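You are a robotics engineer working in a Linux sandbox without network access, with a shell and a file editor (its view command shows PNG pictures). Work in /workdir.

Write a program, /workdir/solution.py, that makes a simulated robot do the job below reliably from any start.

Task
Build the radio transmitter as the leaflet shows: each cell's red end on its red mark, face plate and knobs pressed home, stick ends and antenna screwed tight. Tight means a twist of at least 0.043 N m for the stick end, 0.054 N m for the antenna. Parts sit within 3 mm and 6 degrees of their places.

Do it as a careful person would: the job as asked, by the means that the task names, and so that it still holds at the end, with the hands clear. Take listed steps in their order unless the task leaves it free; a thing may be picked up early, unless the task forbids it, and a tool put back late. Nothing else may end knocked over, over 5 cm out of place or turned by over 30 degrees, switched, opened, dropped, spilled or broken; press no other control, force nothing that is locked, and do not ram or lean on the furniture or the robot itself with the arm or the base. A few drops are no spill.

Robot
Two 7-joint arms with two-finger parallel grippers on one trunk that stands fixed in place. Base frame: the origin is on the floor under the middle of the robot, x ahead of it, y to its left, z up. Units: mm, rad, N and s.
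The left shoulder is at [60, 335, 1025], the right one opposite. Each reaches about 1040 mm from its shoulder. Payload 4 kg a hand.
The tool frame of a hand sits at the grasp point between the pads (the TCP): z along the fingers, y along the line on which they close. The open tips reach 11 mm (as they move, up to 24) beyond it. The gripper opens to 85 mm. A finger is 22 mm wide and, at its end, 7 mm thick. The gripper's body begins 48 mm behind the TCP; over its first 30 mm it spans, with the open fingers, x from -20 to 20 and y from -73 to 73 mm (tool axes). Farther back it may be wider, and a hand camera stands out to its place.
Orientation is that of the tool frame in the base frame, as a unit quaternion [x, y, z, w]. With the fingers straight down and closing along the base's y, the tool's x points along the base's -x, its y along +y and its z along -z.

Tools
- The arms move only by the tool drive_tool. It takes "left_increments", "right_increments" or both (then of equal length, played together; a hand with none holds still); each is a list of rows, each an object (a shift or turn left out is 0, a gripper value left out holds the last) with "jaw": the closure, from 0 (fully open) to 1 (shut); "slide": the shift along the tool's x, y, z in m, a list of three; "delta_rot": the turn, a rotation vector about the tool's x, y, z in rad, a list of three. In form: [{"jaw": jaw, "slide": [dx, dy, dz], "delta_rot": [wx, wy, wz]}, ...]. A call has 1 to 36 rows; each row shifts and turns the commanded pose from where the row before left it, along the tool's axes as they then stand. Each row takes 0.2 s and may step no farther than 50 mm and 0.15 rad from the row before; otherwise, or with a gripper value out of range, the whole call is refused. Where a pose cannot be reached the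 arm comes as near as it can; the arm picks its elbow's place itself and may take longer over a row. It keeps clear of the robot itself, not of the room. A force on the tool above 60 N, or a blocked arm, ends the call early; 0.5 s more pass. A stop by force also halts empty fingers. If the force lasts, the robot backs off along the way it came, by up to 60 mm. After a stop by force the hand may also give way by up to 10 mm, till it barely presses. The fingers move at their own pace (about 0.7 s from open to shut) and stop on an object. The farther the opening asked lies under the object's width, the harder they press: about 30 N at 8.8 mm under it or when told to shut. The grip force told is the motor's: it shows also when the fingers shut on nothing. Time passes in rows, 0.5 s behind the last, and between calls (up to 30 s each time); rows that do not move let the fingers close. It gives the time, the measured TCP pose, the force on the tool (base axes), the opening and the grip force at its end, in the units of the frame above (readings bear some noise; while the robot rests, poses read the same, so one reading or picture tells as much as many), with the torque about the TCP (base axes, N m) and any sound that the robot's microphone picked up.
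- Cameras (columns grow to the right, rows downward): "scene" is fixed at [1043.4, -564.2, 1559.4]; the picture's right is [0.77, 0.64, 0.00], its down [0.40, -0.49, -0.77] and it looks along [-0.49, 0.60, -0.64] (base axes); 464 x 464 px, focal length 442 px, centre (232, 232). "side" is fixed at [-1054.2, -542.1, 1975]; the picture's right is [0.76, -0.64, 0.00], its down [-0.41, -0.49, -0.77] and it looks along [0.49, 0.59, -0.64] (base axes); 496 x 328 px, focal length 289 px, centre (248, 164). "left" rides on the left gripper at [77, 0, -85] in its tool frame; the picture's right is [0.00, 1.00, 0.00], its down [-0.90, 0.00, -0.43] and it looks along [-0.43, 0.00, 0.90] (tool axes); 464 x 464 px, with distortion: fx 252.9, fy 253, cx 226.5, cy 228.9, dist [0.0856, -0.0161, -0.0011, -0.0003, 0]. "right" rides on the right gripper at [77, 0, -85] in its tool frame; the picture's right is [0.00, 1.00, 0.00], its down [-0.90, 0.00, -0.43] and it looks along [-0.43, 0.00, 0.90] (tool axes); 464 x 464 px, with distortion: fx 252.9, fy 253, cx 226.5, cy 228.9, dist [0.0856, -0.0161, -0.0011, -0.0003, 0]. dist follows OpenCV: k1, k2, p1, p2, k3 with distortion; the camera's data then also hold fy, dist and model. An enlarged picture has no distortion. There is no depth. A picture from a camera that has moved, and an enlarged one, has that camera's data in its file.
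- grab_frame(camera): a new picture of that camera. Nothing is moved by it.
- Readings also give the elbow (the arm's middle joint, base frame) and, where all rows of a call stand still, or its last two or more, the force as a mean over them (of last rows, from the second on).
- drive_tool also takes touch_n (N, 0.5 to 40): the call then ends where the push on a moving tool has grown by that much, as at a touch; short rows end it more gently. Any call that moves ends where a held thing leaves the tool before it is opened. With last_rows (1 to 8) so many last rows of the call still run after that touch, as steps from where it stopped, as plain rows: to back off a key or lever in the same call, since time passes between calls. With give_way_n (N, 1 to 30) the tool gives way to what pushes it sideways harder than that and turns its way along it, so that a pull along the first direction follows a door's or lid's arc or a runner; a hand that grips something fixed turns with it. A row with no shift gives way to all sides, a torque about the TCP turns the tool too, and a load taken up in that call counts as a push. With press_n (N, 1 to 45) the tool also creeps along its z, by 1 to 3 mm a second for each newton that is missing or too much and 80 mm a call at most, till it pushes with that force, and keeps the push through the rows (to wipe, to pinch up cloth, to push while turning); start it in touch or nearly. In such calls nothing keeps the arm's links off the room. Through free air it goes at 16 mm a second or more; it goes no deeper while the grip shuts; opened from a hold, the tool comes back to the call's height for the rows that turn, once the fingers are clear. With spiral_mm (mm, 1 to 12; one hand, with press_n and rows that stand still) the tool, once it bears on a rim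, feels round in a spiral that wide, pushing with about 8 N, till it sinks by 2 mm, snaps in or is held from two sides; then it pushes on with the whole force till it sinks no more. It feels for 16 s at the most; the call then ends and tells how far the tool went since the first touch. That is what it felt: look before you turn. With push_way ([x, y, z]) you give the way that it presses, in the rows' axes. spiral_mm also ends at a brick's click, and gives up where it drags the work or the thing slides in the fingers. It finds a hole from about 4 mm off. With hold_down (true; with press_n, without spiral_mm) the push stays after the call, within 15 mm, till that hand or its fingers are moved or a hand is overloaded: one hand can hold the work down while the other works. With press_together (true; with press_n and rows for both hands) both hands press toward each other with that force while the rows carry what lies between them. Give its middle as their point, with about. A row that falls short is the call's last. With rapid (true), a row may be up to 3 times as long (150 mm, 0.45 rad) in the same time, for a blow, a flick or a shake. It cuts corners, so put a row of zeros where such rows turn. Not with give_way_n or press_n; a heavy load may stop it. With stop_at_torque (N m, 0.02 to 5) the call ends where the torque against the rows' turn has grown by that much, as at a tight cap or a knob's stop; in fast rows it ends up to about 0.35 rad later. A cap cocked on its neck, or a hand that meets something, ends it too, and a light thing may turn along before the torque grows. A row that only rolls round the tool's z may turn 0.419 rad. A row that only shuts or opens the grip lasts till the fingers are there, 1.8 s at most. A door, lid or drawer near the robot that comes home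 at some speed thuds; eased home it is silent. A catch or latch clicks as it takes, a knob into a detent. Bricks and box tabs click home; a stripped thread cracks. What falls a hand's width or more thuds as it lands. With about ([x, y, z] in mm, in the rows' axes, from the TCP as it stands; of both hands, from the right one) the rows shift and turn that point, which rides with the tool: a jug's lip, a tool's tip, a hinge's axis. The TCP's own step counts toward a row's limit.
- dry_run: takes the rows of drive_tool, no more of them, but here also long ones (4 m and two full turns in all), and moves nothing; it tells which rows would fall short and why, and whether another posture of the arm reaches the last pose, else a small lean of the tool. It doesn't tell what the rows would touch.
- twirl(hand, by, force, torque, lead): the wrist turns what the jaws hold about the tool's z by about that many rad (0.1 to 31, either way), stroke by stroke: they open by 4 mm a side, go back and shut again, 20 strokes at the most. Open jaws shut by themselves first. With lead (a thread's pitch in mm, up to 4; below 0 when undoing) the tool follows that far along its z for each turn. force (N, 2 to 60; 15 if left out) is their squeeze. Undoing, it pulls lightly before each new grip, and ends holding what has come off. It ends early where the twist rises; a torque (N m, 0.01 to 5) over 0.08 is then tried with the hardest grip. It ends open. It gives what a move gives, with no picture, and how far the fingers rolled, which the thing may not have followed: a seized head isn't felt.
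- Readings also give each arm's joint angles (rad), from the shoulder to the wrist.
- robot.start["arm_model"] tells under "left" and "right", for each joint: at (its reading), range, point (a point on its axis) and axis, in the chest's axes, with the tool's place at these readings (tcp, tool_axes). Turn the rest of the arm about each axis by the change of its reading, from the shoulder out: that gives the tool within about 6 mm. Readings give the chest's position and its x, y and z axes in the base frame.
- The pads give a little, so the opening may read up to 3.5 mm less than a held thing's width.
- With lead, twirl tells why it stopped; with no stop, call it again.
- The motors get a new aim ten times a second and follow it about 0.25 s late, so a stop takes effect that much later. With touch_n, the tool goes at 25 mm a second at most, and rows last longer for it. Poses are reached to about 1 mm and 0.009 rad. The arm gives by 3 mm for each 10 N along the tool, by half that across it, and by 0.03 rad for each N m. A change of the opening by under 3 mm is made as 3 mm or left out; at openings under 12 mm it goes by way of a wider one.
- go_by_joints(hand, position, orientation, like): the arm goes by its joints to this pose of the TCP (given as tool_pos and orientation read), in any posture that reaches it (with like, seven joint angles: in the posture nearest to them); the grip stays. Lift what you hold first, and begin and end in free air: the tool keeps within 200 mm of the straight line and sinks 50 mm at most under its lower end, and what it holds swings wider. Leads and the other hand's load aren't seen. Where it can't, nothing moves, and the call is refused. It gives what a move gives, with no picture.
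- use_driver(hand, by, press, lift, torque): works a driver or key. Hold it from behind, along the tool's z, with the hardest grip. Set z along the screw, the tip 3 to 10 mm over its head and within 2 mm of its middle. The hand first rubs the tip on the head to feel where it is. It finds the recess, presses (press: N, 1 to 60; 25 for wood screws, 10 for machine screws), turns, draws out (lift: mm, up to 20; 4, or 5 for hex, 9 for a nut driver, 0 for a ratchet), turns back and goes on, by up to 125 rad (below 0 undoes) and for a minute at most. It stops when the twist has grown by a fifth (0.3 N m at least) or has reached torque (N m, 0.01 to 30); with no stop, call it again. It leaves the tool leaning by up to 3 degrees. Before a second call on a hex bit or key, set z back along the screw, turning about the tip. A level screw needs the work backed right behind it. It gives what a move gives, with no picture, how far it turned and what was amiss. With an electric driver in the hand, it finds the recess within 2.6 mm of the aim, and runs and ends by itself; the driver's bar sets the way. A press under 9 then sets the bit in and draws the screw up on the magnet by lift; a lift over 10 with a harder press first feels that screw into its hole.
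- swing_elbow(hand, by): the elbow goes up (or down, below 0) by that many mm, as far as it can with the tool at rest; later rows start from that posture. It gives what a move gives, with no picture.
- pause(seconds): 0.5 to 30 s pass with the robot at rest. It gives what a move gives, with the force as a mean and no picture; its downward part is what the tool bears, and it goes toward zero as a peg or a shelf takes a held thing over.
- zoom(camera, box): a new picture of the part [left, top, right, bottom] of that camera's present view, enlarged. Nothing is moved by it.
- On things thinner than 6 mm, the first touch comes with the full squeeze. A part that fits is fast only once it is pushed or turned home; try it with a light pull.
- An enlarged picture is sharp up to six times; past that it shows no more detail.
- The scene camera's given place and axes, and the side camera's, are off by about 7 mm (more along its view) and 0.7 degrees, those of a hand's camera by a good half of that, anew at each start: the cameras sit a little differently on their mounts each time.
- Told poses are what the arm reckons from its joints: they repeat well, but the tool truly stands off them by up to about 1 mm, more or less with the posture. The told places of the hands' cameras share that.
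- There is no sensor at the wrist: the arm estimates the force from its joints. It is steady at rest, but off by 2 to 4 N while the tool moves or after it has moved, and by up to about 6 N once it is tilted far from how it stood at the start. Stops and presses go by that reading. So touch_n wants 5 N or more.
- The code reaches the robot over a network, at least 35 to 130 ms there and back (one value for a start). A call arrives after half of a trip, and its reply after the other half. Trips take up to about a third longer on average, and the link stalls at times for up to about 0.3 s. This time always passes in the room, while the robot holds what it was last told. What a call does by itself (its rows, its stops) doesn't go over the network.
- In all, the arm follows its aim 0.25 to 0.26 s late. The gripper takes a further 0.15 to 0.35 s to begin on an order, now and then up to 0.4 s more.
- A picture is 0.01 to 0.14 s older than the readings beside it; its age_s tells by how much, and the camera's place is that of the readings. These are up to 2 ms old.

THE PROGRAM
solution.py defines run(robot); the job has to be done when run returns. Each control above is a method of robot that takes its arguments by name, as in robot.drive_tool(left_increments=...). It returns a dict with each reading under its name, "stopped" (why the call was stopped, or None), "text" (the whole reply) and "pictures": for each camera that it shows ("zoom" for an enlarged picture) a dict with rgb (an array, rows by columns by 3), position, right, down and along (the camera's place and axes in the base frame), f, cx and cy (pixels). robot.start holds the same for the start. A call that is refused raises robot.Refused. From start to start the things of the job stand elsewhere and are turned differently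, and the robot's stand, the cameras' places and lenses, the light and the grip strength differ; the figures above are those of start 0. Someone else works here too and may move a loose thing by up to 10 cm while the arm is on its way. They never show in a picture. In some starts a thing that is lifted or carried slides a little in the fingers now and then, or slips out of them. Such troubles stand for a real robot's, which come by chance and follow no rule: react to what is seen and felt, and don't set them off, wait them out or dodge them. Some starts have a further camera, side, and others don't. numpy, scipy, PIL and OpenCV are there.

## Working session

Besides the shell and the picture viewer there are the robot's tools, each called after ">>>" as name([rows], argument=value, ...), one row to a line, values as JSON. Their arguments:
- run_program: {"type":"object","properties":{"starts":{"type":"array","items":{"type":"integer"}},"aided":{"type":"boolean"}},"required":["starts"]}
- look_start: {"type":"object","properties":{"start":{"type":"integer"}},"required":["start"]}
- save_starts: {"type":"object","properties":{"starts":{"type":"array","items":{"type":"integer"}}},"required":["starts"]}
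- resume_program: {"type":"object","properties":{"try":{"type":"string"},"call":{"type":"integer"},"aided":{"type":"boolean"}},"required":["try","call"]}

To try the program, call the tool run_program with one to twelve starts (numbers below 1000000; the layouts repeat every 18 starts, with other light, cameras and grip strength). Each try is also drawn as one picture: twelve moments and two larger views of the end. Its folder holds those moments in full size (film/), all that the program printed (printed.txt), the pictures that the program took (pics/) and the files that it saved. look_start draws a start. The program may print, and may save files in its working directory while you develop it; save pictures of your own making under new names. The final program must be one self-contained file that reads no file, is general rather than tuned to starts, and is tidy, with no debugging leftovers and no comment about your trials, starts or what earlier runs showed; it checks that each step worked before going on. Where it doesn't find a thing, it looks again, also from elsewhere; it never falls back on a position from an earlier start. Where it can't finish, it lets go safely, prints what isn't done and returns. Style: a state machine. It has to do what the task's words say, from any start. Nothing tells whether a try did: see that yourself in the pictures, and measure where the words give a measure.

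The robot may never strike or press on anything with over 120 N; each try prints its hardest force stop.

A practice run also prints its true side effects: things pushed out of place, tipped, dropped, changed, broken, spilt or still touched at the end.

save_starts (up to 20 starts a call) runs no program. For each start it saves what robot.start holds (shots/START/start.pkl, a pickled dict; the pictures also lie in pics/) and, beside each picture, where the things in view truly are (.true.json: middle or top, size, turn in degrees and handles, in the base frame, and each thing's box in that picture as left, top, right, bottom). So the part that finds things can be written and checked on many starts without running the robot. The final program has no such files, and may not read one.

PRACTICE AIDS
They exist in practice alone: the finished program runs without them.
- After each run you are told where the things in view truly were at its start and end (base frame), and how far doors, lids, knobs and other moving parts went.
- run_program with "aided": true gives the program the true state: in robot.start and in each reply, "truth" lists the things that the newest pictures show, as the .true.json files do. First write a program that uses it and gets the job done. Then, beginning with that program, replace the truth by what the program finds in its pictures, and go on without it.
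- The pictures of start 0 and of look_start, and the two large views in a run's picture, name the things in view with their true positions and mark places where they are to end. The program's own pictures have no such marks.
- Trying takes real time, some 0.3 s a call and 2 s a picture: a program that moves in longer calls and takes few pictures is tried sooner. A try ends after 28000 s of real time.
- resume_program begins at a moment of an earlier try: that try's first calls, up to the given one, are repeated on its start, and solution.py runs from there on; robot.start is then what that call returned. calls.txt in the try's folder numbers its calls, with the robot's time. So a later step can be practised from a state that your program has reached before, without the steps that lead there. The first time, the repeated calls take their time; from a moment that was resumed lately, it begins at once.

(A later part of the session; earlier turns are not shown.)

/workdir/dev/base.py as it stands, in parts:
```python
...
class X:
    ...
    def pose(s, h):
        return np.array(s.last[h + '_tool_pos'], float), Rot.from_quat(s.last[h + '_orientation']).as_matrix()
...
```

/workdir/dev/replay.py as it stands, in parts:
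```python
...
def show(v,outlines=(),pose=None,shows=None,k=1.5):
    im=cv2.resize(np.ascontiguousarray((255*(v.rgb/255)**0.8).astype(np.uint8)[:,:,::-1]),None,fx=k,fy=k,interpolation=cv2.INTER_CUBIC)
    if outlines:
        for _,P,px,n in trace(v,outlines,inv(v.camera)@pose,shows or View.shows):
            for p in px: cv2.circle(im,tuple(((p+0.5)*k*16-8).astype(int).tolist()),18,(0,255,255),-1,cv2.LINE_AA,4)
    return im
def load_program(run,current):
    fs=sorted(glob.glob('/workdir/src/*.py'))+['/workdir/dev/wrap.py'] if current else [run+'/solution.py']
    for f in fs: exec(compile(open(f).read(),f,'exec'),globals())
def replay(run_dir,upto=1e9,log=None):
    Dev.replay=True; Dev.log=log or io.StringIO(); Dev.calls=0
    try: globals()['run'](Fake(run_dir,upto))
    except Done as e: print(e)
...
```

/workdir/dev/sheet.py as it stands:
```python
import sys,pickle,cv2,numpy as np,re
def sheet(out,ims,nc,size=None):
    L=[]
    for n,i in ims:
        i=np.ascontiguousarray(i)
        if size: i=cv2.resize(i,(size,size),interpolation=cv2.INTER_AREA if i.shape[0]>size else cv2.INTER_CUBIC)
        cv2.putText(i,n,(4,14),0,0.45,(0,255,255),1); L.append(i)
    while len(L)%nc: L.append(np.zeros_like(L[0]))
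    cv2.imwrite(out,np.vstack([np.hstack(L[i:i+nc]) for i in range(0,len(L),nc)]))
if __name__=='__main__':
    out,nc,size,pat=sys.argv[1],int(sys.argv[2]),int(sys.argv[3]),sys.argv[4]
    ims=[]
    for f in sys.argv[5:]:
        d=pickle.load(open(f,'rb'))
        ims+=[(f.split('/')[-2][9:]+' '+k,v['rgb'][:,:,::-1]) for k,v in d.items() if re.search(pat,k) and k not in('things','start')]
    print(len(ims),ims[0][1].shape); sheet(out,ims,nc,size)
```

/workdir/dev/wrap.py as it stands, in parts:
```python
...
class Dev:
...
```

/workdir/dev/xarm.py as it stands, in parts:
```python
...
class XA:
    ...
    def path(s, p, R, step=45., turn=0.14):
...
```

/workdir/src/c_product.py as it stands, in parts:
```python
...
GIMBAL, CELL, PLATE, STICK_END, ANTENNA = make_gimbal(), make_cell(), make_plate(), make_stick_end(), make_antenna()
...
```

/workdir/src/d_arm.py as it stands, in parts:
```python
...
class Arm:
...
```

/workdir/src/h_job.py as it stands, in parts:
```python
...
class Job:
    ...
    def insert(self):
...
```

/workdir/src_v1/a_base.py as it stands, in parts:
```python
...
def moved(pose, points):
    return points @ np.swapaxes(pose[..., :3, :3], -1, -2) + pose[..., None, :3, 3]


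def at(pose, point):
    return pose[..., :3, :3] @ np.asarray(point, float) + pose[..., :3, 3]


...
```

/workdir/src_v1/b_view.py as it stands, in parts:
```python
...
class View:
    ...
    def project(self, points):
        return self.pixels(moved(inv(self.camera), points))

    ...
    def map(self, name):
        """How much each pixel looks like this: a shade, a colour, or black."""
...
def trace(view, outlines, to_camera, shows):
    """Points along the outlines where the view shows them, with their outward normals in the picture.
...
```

View /workdir/v/a.png

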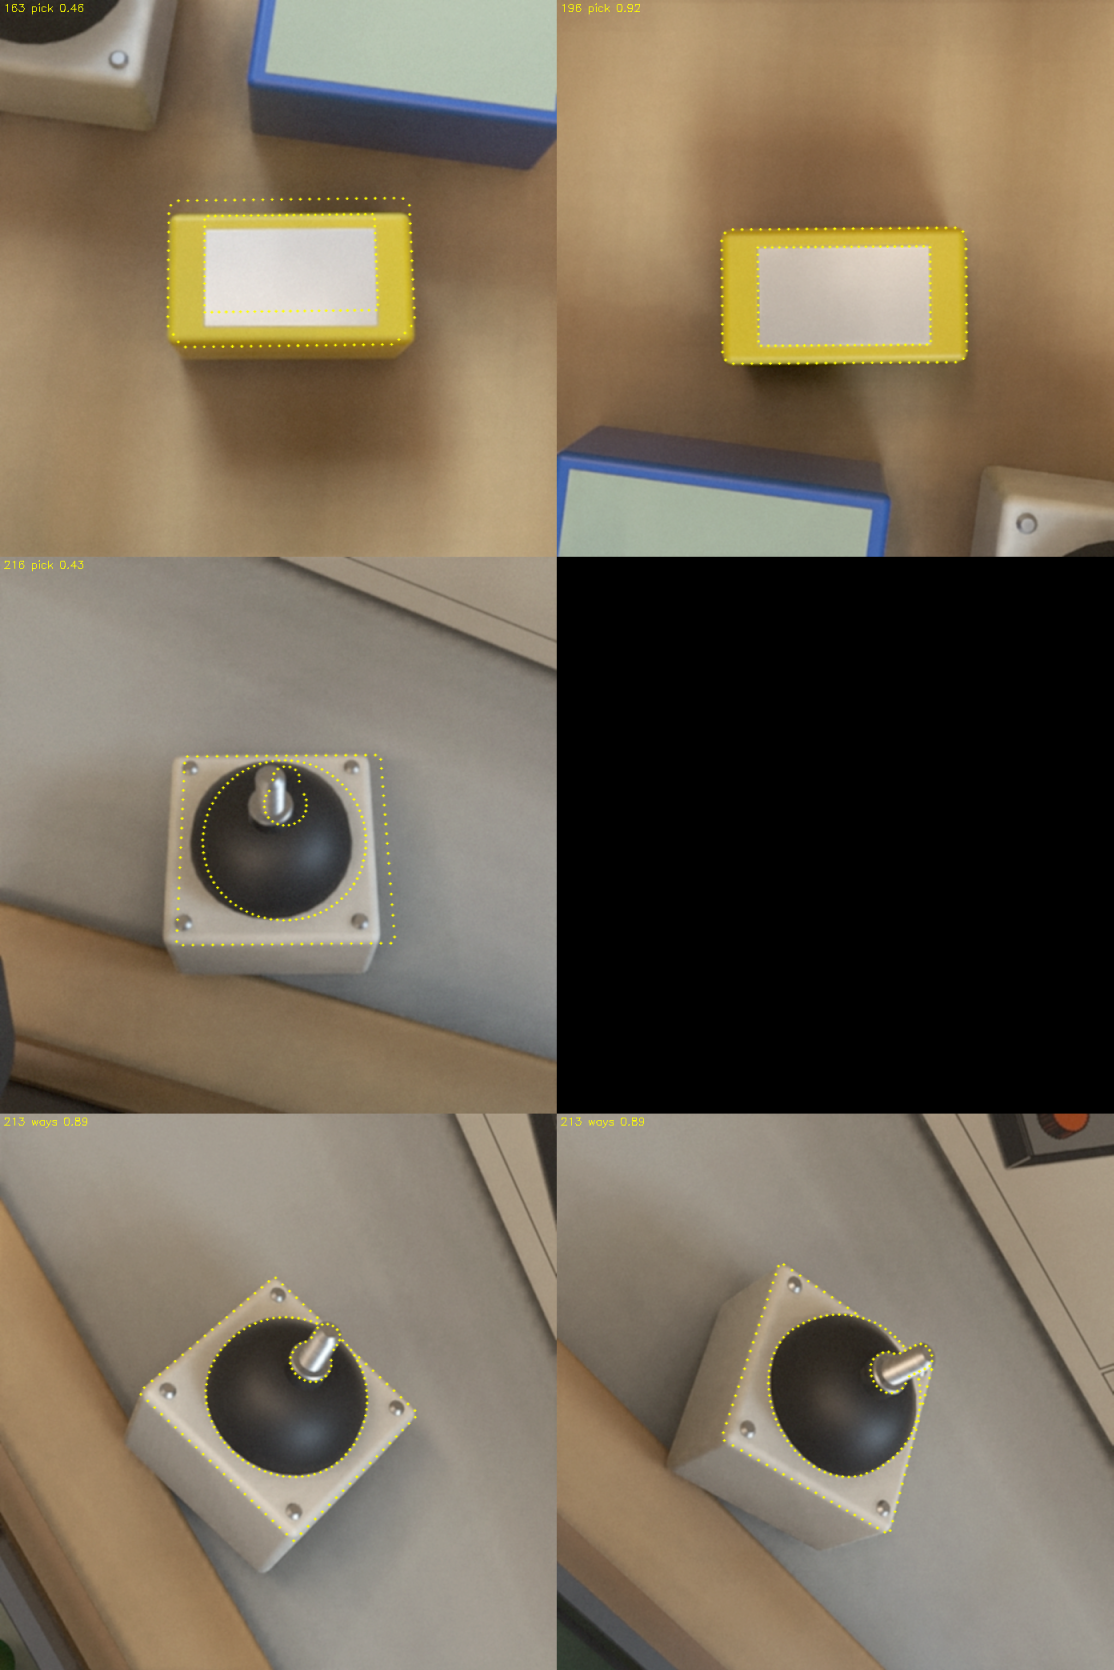

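```bash
cd /workdir; cat > dev/t14.py <<'E'
import sys,glob; sys.path.insert(0,'/workdir/dev')
import replay as R, numpy as np
rd=glob.glob('/workdir/runs/'+sys.argv[1])[0]
R.load_program(rd,False)
_p=R.Arm.picture
def picture(s,point=None,size=None):
    v=_p(s,point,size)
    lens=s.robot.start['pictures'][s.side]
    if point is not None:
        x,y,d=R.at(R.inv(s.pose@s.mount),point)
        half=np.clip(lens['f']*size/d/2,464/12+1,232); mid=lens['f']*np.array([x,y])/d+[lens['cx'],lens['cy']]
        m2=np.clip(mid,half,464-half); box=np.r_[m2-half,m2+half].astype(int)
        k=v.f/lens['f']
        print(R.Dev.calls,'mid',mid,'box',box,'k %.2f %.2f'%(k,464/(box[2]-box[0])),'-> box',(np.array([0,0])-v.centre-.5)/k+[lens['cx'],lens['cy']],'at',v.project(np.array([point]))[0])
    else: print('whole',v.f,v.centre,{k:lens[k] for k in lens if k in('f','cx','cy','dist')})
    return v
R.Arm.picture=picture
R.replay(rd,62)
E
python dev/t14.py 022_start11
```

```text
5 mid [224.4 307.4] box [142 225 306 389] k 2.85 2.83 -> box [142.8 223.5] at [243.  233.2]
7 mid [224.4 307.4] box [ 67 149 381 464] k 1.53 1.48 -> box [ 72.6 149.2] at [237.3 238.3]
whole 266.9 [226.2 227.9] {'f': 252.9, 'cx': 226.5, 'cy': 228.9, 'dist': array([ 0.1, -0. , -0. , -0. ,  0. ])}
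11 mid [226.9 193.2] box [108  74 345 311] k 2.00 1.96 -> box [110.3  78.2] at [234.4 227.3]
13 mid [227.6 193.7] box [121  87 333 300] k 2.22 2.19 -> box [122.6  90.7] at [232.7 226.3]
15 mid [226.7 193.9] box [120  87 332 300] k 2.22 2.19 -> box [121.6  90.7] at [233.1 228.4]
18 mid [225.8 193. ] box [119  86 332 299] k 2.21 2.18 -> box [120.8  89.4] at [235.2 230.2]
22 mid [227.9 303.7] box [147 223 308 384] k 2.91 2.88 -> box [147.8 221.7] at [225.9 241. ]
24 mid [227.9 303.7] box [ 72 148 383 458] k 1.54 1.49 -> box [ 77.1 147.3] at [228.2 242.3]
26 mid [227.3 194.2] box [109  75 345 312] k 2.00 1.97 -> box [111.2  79.6] at [228.4 230.5]
28 mid [225.8 193.1] box [119  86 332 299] k 2.21 2.18 -> box [120.8  89.4] at [230.2 229.3]
30 mid [226.9 194.1] box [120  87 333 300] k 2.21 2.18 -> box [121.7  90.3] at [231.9 227.8]
33 mid [226.4 193.4] box [119  86 332 299] k 2.21 2.18 -> box [120.8  89.4] at [232.5 231.8]
whole 266.9 [226.2 227.9] {'f': 252.9, 'cx': 226.5, 'cy': 228.9, 'dist': array([ 0.1, -0. , -0. , -0. ,  0. ])}
37 mid [402.2  20.8] box [351   0 452 100] k 4.89 4.59 -> box [343.2  14.1] at [297.   25.5]
38 mid [402.2  20.8] box [321   0 464 142] k 3.45 3.24 -> box [315.5  13.4] at [305.3  19.6]
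39 mid [182.5 276.6] box [129 223 235 329] k 4.43 4.38 -> box [130.3 223. ] at [237.5 232. ]
40 mid [211.8 258.8] box [159 206 264 311] k 4.44 4.42 -> box [159.5 206. ] at [238.9 229.5]
41 mid [379.3 258.9] box [339 219 418 298] k 5.99 5.87 -> box [335.  219.2] at [275.2 231. ]
42 mid [182.4 276.4] box [142 236 222 316] k 5.85 5.80 -> box [142.8 236. ] at [240.3 230.3]
43 mid [211.7 258.4] box [172 218 251 298] k 5.83 5.87 -> box [171.8 218. ] at [241.7 228.9]
whole 266.9 [226.2 227.9] {'f': 252.9, 'cx': 226.5, 'cy': 228.9, 'dist': array([ 0.1, -0. , -0. , -0. ,  0. ])}
46 mid [444.6 139.8] box [363  89 464 189] k 4.81 4.59 -> box [355.6  95. ] at [432.3 209.4]
47 mid [273.9  19.9] box [223   0 324 100] k 4.74 4.59 -> box [223.1   9.2] at [244.5  44.3]
48 mid [444.6 139.8] box [322  68 464 210] k 3.39 3.27 -> box [315.3  74.4] at [439.7 217.5]
49 mid [273.9  19.9] box [202   0 344 142] k 3.34 3.27 -> box [202.3   9. ] at [241.9  31.6]
50 mid [445.7 253.9] box [358 201 464 306] k 4.53 4.38 -> box [349.7 201.7] at [436.6 230.8]
51 mid [415.8 129.1] box [375  89 455 169] k 6.02 5.80 -> box [367.1  95.4] at [295.9 197. ]
52 mid [353.5 272.8] box [313 233 393 312] k 5.97 5.80 -> box [310.9 233. ] at [258.9 231.2]
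53 mid [420.5 218.8] box [380 179 460 258] k 6.05 5.80 -> box [373.3 180.6] at [288.6 224.4]
whole 266.9 [226.2 227.9] {'f': 252.9, 'cx': 226.5, 'cy': 228.9, 'dist': array([ 0.1, -0. , -0. , -0. ,  0. ])}
56 mid [343.6  76.7] box [293  26 393 126] k 4.82 4.64 -> box [289.9  35. ] at [265.6 196. ]
57 mid [141.7  19.3] box [ 91   0 192 100] k 4.75 4.59 -> box [96.3 10.1] at [222.4  36.4]
58 mid [413.5  46.5] box [322   0 464 141] k 3.48 3.27 -> box [316.5  13.4] at [341.9 111.5]
59 mid [376.9 241.3] box [324 188 429 293] k 4.49 4.42 -> box [319.8 188.7] at [261.1 231.4]
60 mid [326.8 139.8] box [279  92 374 187] k 5.01 4.88 -> box [277.6  95.7] at [252.9 215.8]
whole 266.9 [226.2 227.9] {'f': 252.9, 'cx': 226.5, 'cy': 228.9, 'dist': array([ 0.1, -0. , -0. , -0. ,  0. ])}
diverged at 63: zoom vs zoom
```

```bash
cd /workdir; grep -h 'fit seated' runs/022_*/log.txt | awk '{k=$3; for(i=1;i<=NF;i++) if($i=="sup") s=$(i+1); a[k]=a[k]" "s} END{for(k in a) print k":"a[k]}'; grep -h 'fit locate_case' runs/022_*/log.txt | awk '{for(i=1;i<=NF;i++) if($i=="sup") print $(i+1)}' | sort | tr '\n' ' ' | cut -c1-300; echo; cat > dev/t15.py <<'E'
import sys,glob; sys.path.insert(0,'/workdir/dev')
import replay as R, numpy as np, cv2
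from sheet import sheet
ims=[]
for name in sys.argv[1:]:
    rd=glob.glob('/workdir/runs/'+name)[0]
    R.load_program(rd,False)
    got=[]
    def hook(who,views,outlines,pose,shows,sup):
        if who=='seated' and outlines is R.CELL.outlines: got.append((views[0],pose,shows,sup))
    R.Dev.hook=hook
    try: R.replay(rd)
    except TypeError: pass
    for v,pose,shows,sup in got[:1]+got[2:3]:
        px=v.project(R.moved(pose,R.CELL.points)); lo=np.maximum(px.min(0)-15,0).astype(int); s=int(np.ptp(px,axis=0).max()+30)
        k=4
        a=R.show(v,R.CELL.outlines,pose,shows,k)[lo[1]*k:(lo[1]+s)*k,lo[0]*k:(lo[0]+s)*k]
        m=cv2.resize(np.dstack([v.map('green')*0,v.map('green'),v.map('red')])*255,None,fx=k,fy=k).astype(np.uint8)
        for _,P,p2,n in R.trace(v,R.CELL.outlines,R.inv(v.camera)@pose,shows):
            for p in p2: cv2.circle(m,tuple(((p+0.5)*k).astype(int).tolist()),2,(255,255,255),-1)
        sq=lambda i:cv2.resize(np.pad(i,((0,s*k-i.shape[0]),(0,s*k-i.shape[1]),(0,0))),(375,375),interpolation=cv2.INTER_AREA)
        ims+=[('%.2f'%sup,sq(a)),('',sq(m[lo[1]*k:(lo[1]+s)*k,lo[0]*k:(lo[0]+s)*k]))]
sheet('/workdir/v/a.png',ims,4,375)
E
python dev/t15.py 022_start12 022_start5 2>&1 | tail -3
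```

```text
display: 0.99 0.63 0.86 0.68 0.98 0.81 0.98 0.61 0.99 0.84 0.99 0.58 0.98 0.84
cell: 0.96 0.93 0.59 0.52 0.64 0.93 0.51 0.56 0.93 0.92 0.54 0.50 0.90 0.92 0.56 0.49 0.83 0.87 0.47 0.60 0.77 0.87 0.51 0.52 0.98 0.83 0.73 0.52
radio: 0.98 0.95 0.88 0.99 0.92 0.99 1.00 0.98 0.98 0.94 0.99 0.98 0.99 0.99 0.96 0.98 0.91 0.97
stick: 0.99 0.98 0.98 0.98 0.99 0.99 0.99 0.99 0.99 0.97 0.99 0.99 0.99 0.99 0.99 0.99 0.99 0.97 0.99 0.98 0.98 1.00 0.98 0.99 1.00 0.99 1.00 0.98 0.99 0.98 0.99
0.22 0.60 0.64 0.65 0.65 0.66 0.66 0.66 0.67 0.68 0.68 0.68 0.70 0.70 0.71 0.71 0.71 0.72 0.72 0.72 0.73 0.75 0.75 0.76 0.76 0.76 0.77 0.77 0.77 0.77 0.77 0.77 0.78 0.79 0.79 0.79 0.80 0.80 0.80 0.81 0.81 0.82 0.84 0.85 0.85 0.86 0.86 0.86 0.87 0.87 0.87 0.87 0.88 0.88 0.88 0.89 0.89 0.89 0.90 0.91 

carry: the cell has slid too far in the fingers
plan: there is no way to take hold of the cell
inspect: the stick gimbal is not where it was
```

View /workdir/v/a.png

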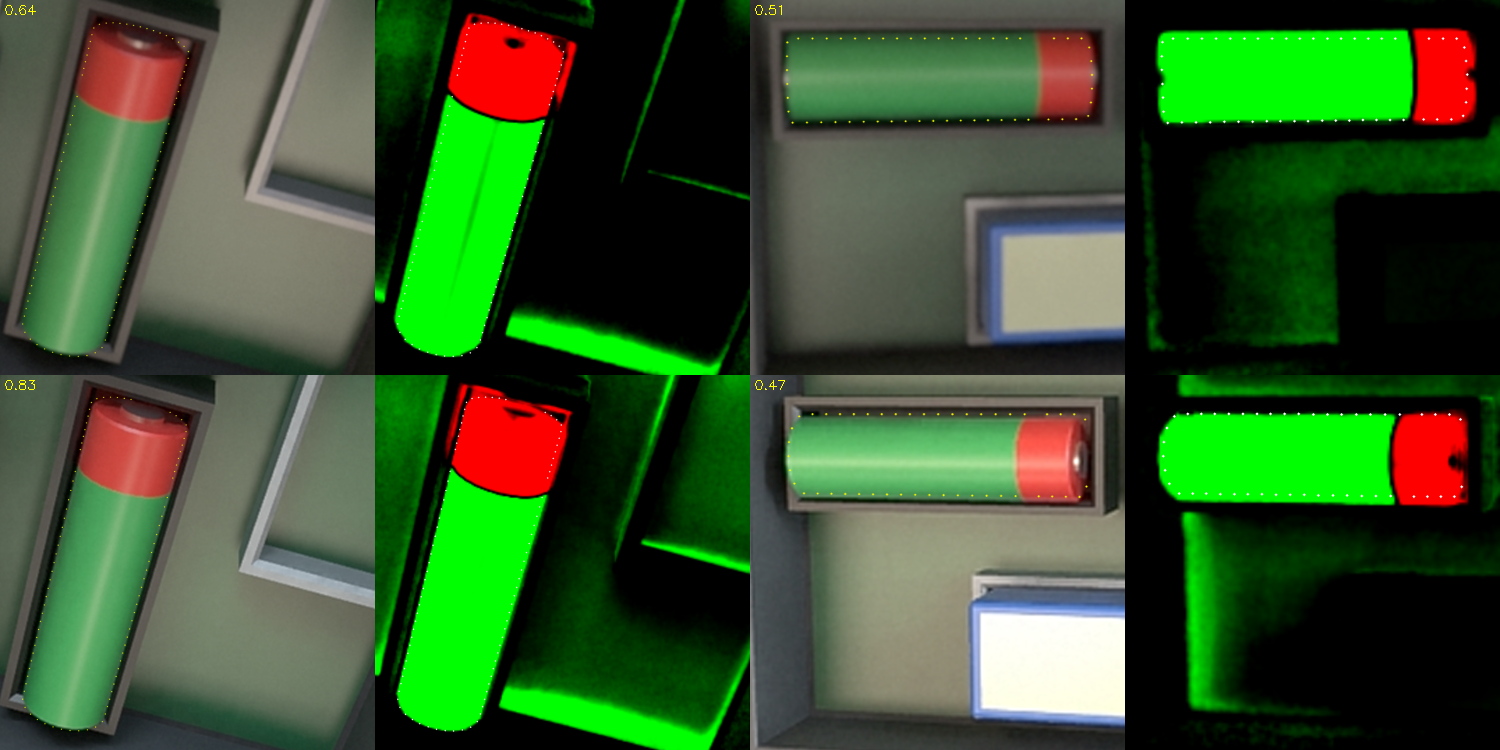

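```bash
cd /workdir && wc -l src/* dev/* 2>/dev/null; cat src/a_base* src/b_view*
```

```text
    114 src/a_base.py
    255 src/b_view.py
    163 src/c_product.py
    218 src/d_arm.py
    187 src/e_bench.py
    203 src/f_plan.py
    194 src/g_crew.py
    445 src/h_job.py
      0 dev/__pycache__
     90 dev/ba1.py
     47 dev/ba2.py
     60 dev/base.py
      3 dev/brief.sh
      2 dev/build.sh
     68 dev/collect.py
     95 dev/dv.py
     42 dev/ex.py
     32 dev/geo1.py
     36 dev/geo2.py
     60 dev/geo3.py
     28 dev/h.py
     84 dev/kin.py
      6 dev/limit.py
     10 dev/mont.py
     26 dev/p1.pkl
    139 dev/p_case.pkl
    162 dev/p_case2.pkl
     30 dev/poses.pkl
      5 dev/rep.py
     43 dev/replay.py
     16 dev/sheet.py
     10 dev/t1.py
      9 dev/t10.py
     13 dev/t11.py
     17 dev/t12.py
     17 dev/t13.py
     18 dev/t14.py
     23 dev/t15.py
     16 dev/t2.py
     10 dev/t3.py
     28 dev/t4.py
     29 dev/t5.py
     27 dev/t6.py
     22 dev/t7.py
     51 dev/t8.py
     13 dev/t9.py
     83 dev/wrap.py
     20 dev/x_press.py
     72 dev/xarm.py
   3341 total
"""Builds the radio transmitter with a two-armed robot.

Lengths are in mm. A pose is a 4x4 matrix. The frame of a part has its origin in the middle of the
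face that is lowest once it is fitted (a cell: its minus end), with z pointing into the part.
"""
from dataclasses import dataclass
from enum import Enum, auto
from functools import cache
from itertools import product

import cv2
import numpy as np
from numpy.linalg import inv, norm
from scipy.ndimage import gaussian_filter1d, map_coordinates
from scipy.spatial.transform import Rotation

X, Y, Z = np.eye(3)


class Setback(Exception):
    """A step did not go as planned and has to be taken up again."""


# ---------------------------------------------------------------- geometry

def frame(rotation, position):
    pose = np.eye(4)
    pose[:3, :3], pose[:3, 3] = rotation, position
    return pose


def shift(*offset):
    return frame(np.eye(3), np.ravel(offset))


def spin(axis, degrees):
    return frame(cv2.Rodrigues(np.radians(degrees) * np.asarray(axis, float))[0], 0)


def nudge(vector):
    """The pose of a shift (mm) followed by a rotation vector (degrees)."""
    return frame(spin(vector[3:], 1)[:3, :3], vector[:3])


def about(point, motion):
    return shift(point) @ motion @ shift(-np.asarray(point, float))


def moved(pose, points):
    return points @ np.swapaxes(pose[..., :3, :3], -1, -2) + pose[..., None, :3, 3]


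def at(pose, point):
    return pose[..., :3, :3] @ np.asarray(point, float) + pose[..., :3, 3]


def unit(vector):
    return vector / np.maximum(norm(vector, axis=-1, keepdims=True), 1e-9)


def turn_of(pose):
    return Rotation.from_matrix(pose[:3, :3]).as_rotvec()


def angle_between(a, b):
    return np.degrees(np.arccos(np.clip((unit(a) * unit(b)).sum(-1), -1, 1)))


def swing(a, b):
    """The shortest rotation that takes the direction a to b."""
    axis = np.cross(a, b)
    return spin(unit(axis if norm(axis) > 1e-6 else np.cross(a, [0.6, 0.8, 0.01])), angle_between(a, b))


def blend(a, b, share):
    step = inv(a) @ b
    return a @ nudge(share * np.r_[step[:3, 3], np.degrees(turn_of(step))])


def line(a, b, stride=40.0, turn=0.13):
    """Poses from a (left out) to b, at most a stride and a turn (rad) apart."""
    step = inv(a) @ b
    count = int(np.ceil(max(norm(step[:3, 3]) / stride, norm(turn_of(step)) / turn, 1)))
    return [blend(a, b, (i + 1) / count) for i in range(count)]


def wrapped(angle):
    return (angle + np.pi) % (2 * np.pi) - np.pi


def block(x, y, z, spacing):
    """Points on the skin of a box that is given by its three ranges."""
    axes = [np.linspace(low, high, int(np.ceil(abs(high - low) / spacing)) + 1) for low, high in (x, y, z)]
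    points = np.array(list(product(*axes)))
    return points[np.isclose(points[:, :, None], [x, y, z]).any((1, 2))]


def corners(x, y, z):
    return np.array(list(product(x, y, z)), float)


def oblong(half_x, half_y, z, centre=(0, 0)):
    return np.c_[centre + np.array([[1, 1], [-1, 1], [-1, -1], [1, -1]]) * [half_x, half_y], np.full(4, z)]


def ring(radius, z, count=24, centre=(0, 0)):
    angles = np.arange(count) * 2 * np.pi / count
    return np.c_[centre[0] + radius * np.cos(angles), centre[1] + radius * np.sin(angles), np.full(count, z)]


def lathe(*profile, centre=(0, 0)):
    return np.vstack([ring(radius, z, 36, centre) for radius, z in profile])


# ---------------------------------------------------------------- pictures

PIXELS = 464
VIEW_SLACK = 0.35  # how far the told places of two pictures may disagree
WOOD = np.array([1.265, 1.0, 0.72])
# weights of red, green and blue; an edge of the shade 'either' may rise or fall
SHADES = {'pale': (0, 0, 1), 'cool': (-1, 0.75, 0), 'dark': (-1, 0, 0), 'either': (0.6, 0.4, 0)}
# hue and its tolerance (degrees), least saturation
COLOURS = {'red': (-2, 17, 0.36), 'orange': (17, 8, 0.5), 'yellow': (47, 13, 0.6), 'green': (125, 40, 0.25),
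           'teal': (183, 32, 0.2), 'blue': (227, 25, 0.33)}


def camera_pose(picture):
    u, _, vt = np.linalg.svd(np.c_[picture['right'], picture['down'], picture['along']])
    return frame(u @ vt, picture['position'])


def ramp(values, middle, half):
    return np.clip(0.5 + (values - middle) / (2 * half), 0, 1)


class View:
    """A picture of a hand's camera."""

    def __init__(self, arm, picture):
        self.arm, self.width = arm, arm.width
        self.tool = camera_pose(picture) @ inv(arm.told_mount)
        self.rgb = picture['rgb'].astype(np.float32)
        self.f, self.centre = picture['f'], np.array([picture['cx'], picture['cy']]) - 0.5
        self.maps, self.hands = {}, {}

    @property
    def camera(self):
        return self.tool @ self.arm.mount

    def pixels(self, local):
        return self.f * local[..., :2] / np.maximum(local[..., 2:], 1) + self.centre

    def project(self, points):
        return self.pixels(moved(inv(self.camera), points))

    def ground(self, pixel, height):
        """The point at this height that the pixel shows."""
        ray, eye = self.camera[:3, :3] @ np.r_[(pixel - self.centre) / self.f, 1], self.camera[:3, 3]
        return eye + ray * (height - eye[2]) / ray[2]

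    def map(self, name):
        """How much each pixel looks like this: a shade, a colour, or black."""
        if name not in self.maps:
            rgb = cv2.GaussianBlur(self.rgb, (0, 0), 0.7) * self.arm.balance
            if name in SHADES:
                self.maps[name] = rgb @ np.float32(SHADES[name])
            elif name == 'black':
                self.maps[name] = ramp(-rgb.max(2), -0.5, 0.15)
            else:
                hue, saturation, value = cv2.split(cv2.cvtColor(rgb.astype(np.float32), cv2.COLOR_RGB2HSV))
                middle, spread, least = COLOURS[name]
                self.maps[name] = ramp(value, 0.2, 0.08) * ramp(saturation, least, 0.12) \
                    * ramp(-abs((hue - middle + 180) % 360 - 180), -spread, 0.4 * spread)
        return self.maps[name]

    def read(self, image, pixels):
        return map_coordinates(image, [pixels[..., 1], pixels[..., 0]], order=1, cval=np.nan)

    def colours(self, points):
        return np.stack([self.read(self.rgb[..., i], self.project(points)) for i in range(3)], -1)

    def stencil(self, solids, margin=0):
        """The pixels that these convex solids (in the camera's frame) cover."""
        mask = np.zeros((PIXELS, PIXELS), np.uint8)
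        for solid in solids:
            hull = cv2.convexHull(np.clip(self.pixels(solid) * 8, -3e4, 3e4).astype(np.int32))
            cv2.fillConvexPoly(mask, hull, 1, shift=3)
        return cv2.dilate(mask, np.ones((2 * margin + 1,) * 2, np.uint8)).astype(np.float32)

    def hand(self, held=False):
        """The pixels that the hand hides; of a held thing, the fingers' inner faces hide nothing."""
        if held not in self.hands:
            tip, half = tip_length(self.width) - 3.5, self.width / 2
            solids = [corners((10 if held else -11, 11), (half, half + 7), (tip - 35, tip)),
                      corners((-8, 8), (half + 7, half + 13), (tip - 40, tip - 8)),
                      corners((-18, 18), (half + 1, half + 16), (-70, tip - 44))]
            solids += [solid * [1, -1, 1] for solid in solids] + [corners((-36, 36), (-45, 45), (-95, -64))]
            self.hands[held] = self.stencil([moved(inv(self.arm.mount), solid) for solid in solids], 2)
        return self.hands[held]

    def shows(self, local, held=False):
        """Whether these points (in the camera's frame) are in the picture and not behind the hand."""
        return self.read(self.hand(held), self.pixels(local)) < 0.5

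    def edges(self, name, pixels, normals, reach):
        """Where the map drops most along each normal, and whether that is a clear edge."""
        steps = np.arange(-int(reach) - 4, int(reach) + 5)
        across = pixels[:, None] + steps[:, None] * normals[:, None]
        profiles = [self.read(self.map(look), across) for look in (('either', 'pale') if name == 'either' else (name,))]
        drops = np.nan_to_num(-gaussian_filter1d(profiles, 1.0, axis=2, order=1))
        drops = norm(drops, axis=0) if name == 'either' else drops[0]
        peaks = (drops[:, 1:-1] >= drops[:, :-2]) & (drops[:, 1:-1] >= drops[:, 2:]) & (abs(steps[1:-1]) <= reach)
        scores = peaks * drops[:, 1:-1] * np.exp(-(steps[1:-1] / reach) ** 2)
        best, rows = scores.argmax(1) + 1, np.arange(len(pixels))
        before, peak, after = (drops[rows, best + i] for i in (-1, 0, 1))
        offsets = steps[best] + 0.5 * (before - after) / np.minimum(before - 2 * peak + after, -1e-6)
        clear = (scores.max(1) > 0) & (peak > (0.015 if name in SHADES else 0.06))
        return pixels + offsets[:, None] * normals, clear


# ---------------------------------------------------------------- fitting models to pictures

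@dataclass
class Outline:
    """A convex solid, or a flat patch that faces one way, and the map that is high inside of it."""
    points: np.ndarray
    look: str
    facing: np.ndarray = None
    keep: object = lambda points: np.ones(len(points), bool)
    rough: float = 0.2


def stations(loop, count):
    """Evenly spaced places along a closed loop: the side that each lies on, and how far along it."""
    arc = np.r_[0, np.cumsum(norm(np.roll(loop, -1, 0) - loop, axis=1))]
    places = np.interp((np.arange(count) + 0.5) * arc[-1] / count, arc, np.arange(len(arc)))
    return places.astype(int), places[:, None] % 1


def trace(view, outlines, to_camera, shows):
    """Points along the outlines where the view shows them, with their outward normals in the picture.

    A solid hides the outlines that are listed before it, and the solids of its own look.
    """
    eye, traces = inv(to_camera)[:3, 3], []
    masks = [None if o.facing is not None or len(outlines) == 1 else view.stencil([moved(to_camera, o.points)], 1)
             for o in outlines]
    for i, outline in enumerate(outlines):
        if outline.facing is not None and unit(eye - outline.points.mean(0)) @ outline.facing < 0.3:
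            continue
        pixels = view.pixels(moved(to_camera, outline.points))
        order = cv2.convexHull(pixels.astype(np.float32), returnPoints=False)[:, 0]
        sides, shares = stations(pixels[order], int(np.clip(np.ptp(pixels, axis=0).sum() / 3, 16, 80)))
        first, second = order[sides], np.roll(order, -1)[sides]
        points = outline.points[first] * (1 - shares) + outline.points[second] * shares
        normals = unit(pixels[second] - pixels[first]) @ [[0, -1], [1, 0]]
        pixels = view.pixels(moved(to_camera, points))
        shown = shows(view, moved(to_camera, points)) & outline.keep(points)
        for j, mask in enumerate(masks):
            if mask is not None and j != i and (j > i or (outlines[j].look == outline.look and masks[i] is not None)):
                shown &= view.read(mask, pixels) < 0.5
        if shown.any():
            traces.append((outline, points[shown], pixels[shown], normals[shown]))
    return traces


def align(sights, spread, reaches):
    """Finds the parameters that lay the outlines on the pictures' edges.

    A sight is a view, its outlines, a function from the parameters to their pose before the camera,
    and a test of what is in sight. The parameters are expected within their spread of zero.
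    Gives the parameters, and the share of the outlines that lies on an edge.
    """
    x, spread = np.zeros(len(spread)), np.maximum(spread, 1e-4)
    for reach in reaches:
        found = []
        for view, outlines, place, shows in sights:
            traces = trace(view, outlines, place(x), shows)
            if not traces:
                continue
            points, normals = (np.vstack([t[i] for t in traces]) for i in (1, 3))
            scale = view.f / max(moved(place(x), points)[:, 2].mean(), 30)
            edges = [(*view.edges(outline.look, pixels, ways, max(reach * scale, 2)),
                      np.full(len(pixels), max(outline.rough, 0.4 / scale))) for outline, _, pixels, ways in traces]
            found.append((view, place, points, normals / scale, *map(np.concatenate, zip(*edges))))
        if sum(len(f[2]) for f in found) < 12:
            return x, 0.0

        def misses(y):
            return np.concatenate([((view.pixels(moved(place(y), points)) - edges) * normals).sum(1)
                                   for view, place, points, normals, edges, _, _ in found])

        clear, noise = (np.concatenate([f[i] for f in found]) for i in (5, 6))
        miss = misses(x)
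        slopes = np.stack([(misses(x + 0.01 * e) - miss) / 0.01 for e in np.eye(len(x))], 1)
        step = np.zeros(len(x))
        for _ in range(5):
            weights = 0.25 * clear / noise ** 2 / (1 + ((miss + slopes @ step) / np.maximum(reach / 4, noise)) ** 2)
            step = -np.linalg.solve(slopes.T * weights @ slopes + np.diag(spread ** -2.0),
                                    slopes.T * weights @ miss + x / spread ** 2)
        x = x + step
    return x, np.mean(clear & (abs(miss + slopes @ step) < 2.5 * noise))


def fit(views, outlines, pose, spread, reaches=(3, 2, 1, 0.7), axes=np.eye(4), shows=View.shows):
    """The pose near the given one that the views show, and how well it fits (0 to 1).

    The spread is that of the shifts along and the turns (degrees) about the axes, at the model's middle.
    """
    pivot = frame(axes[:3, :3], at(pose, np.vstack([o.points for o in outlines]).mean(0)))
    rest = inv(pivot) @ pose

    def placer(i, base):
        return lambda x: shift(*x[6 + 2 * i:8 + 2 * i], 0) @ base @ nudge(x[:6]) @ rest

    sights = [(view, outlines, placer(i, inv(view.camera) @ pivot), shows) for i, view in enumerate(views)]
    x, support = align(sights, [*spread] + [VIEW_SLACK * (len(views) > 1)] * 2 * len(views), reaches)
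    return pivot @ nudge(x[:6]) @ rest, support


def agreement(view, patches, to_camera, blur):
    """For many poses of flat patches before the camera: how well each follows the picture's edges."""
    scores = np.zeros(len(to_camera))
    blur = max(blur * view.f / np.median(to_camera[:, 2, 3]), 1)
    for patch in patches:
        slope = np.dstack(np.gradient(cv2.GaussianBlur(view.map(patch.look), (0, 0), blur))[::-1]) * blur
        slope = np.pad(slope / (norm(slope, axis=2, keepdims=True) + 0.03), ((1, 1), (1, 1), (0, 0)))
        sides, shares = stations(patch.points, 16)
        alongs = (np.roll(patch.points, -1, 0) - patch.points)[sides]
        points = patch.points[sides] + shares * alongs
        for point, along in zip(points[patch.keep(points)], alongs[patch.keep(points)]):
            here, ahead = view.pixels(at(to_camera, point)), view.pixels(at(to_camera, point + unit(along)))
            column, row = np.clip(here + 1.5, 0, PIXELS + 1).astype(int).T
            score = (slope[row, column] * (unit(ahead - here) @ [[0, -1], [1, 0]])).sum(1)
            scores += abs(score) if patch.look == 'either' else score
    return scores


def scatter(pose, xs, ys, zs, turns):
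    """The pose, shifted along the base's axes and turned about the vertical in every combination."""
    poses = np.repeat([about(pose[:3, 3], spin(Z, turn)) @ pose for turn in turns], len(xs) * len(ys) * len(zs), 0)
    poses[:, :3, 3] += np.tile(corners(xs, ys, zs), (len(turns), 1))
    return poses


def search(view, patches, base):
    """Where in the whole view pale and dark patches stand, level and on this height: a score and a pose."""
    def band(image):
        return cv2.GaussianBlur(image, (0, 0), 1) - cv2.GaussianBlur(image, (0, 0), 3)

    height = patches[0].points[0, 2]
    ticks = np.arange(-400, 401, 2.0)
    ground = view.ground(view.centre, base + height) + np.dstack(np.meshgrid(ticks, ticks, 0))
    pixels = view.project(ground)
    image = np.tanh(band(np.nan_to_num(view.read(view.map('pale'), pixels), nan=0.6)) / 0.04)
    image = np.float32(image * (view.read(view.hand(), pixels) < 0.5))
    best = (-np.inf, None)
    for yaw in range(0, 360, 4):
        template = np.full((121, 121), patches[0].look == 'dark', np.float32)
        for patch in patches:
            cells = (moved(spin(Z, yaw), patch.points)[:, :2] / 2 + 60) * 8
            cv2.fillConvexPoly(template, cells.astype(np.int32), float(patch.look == 'pale'), shift=3)
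        template = band(template)
        _, score, _, (column, row) = cv2.minMaxLoc(cv2.matchTemplate(image, template / abs(template).sum(), cv2.TM_CCORR))
        if score > best[0]:
            best = (score, shift(ground[row + 60, column + 60] - height * Z) @ spin(Z, yaw))
    return best
```

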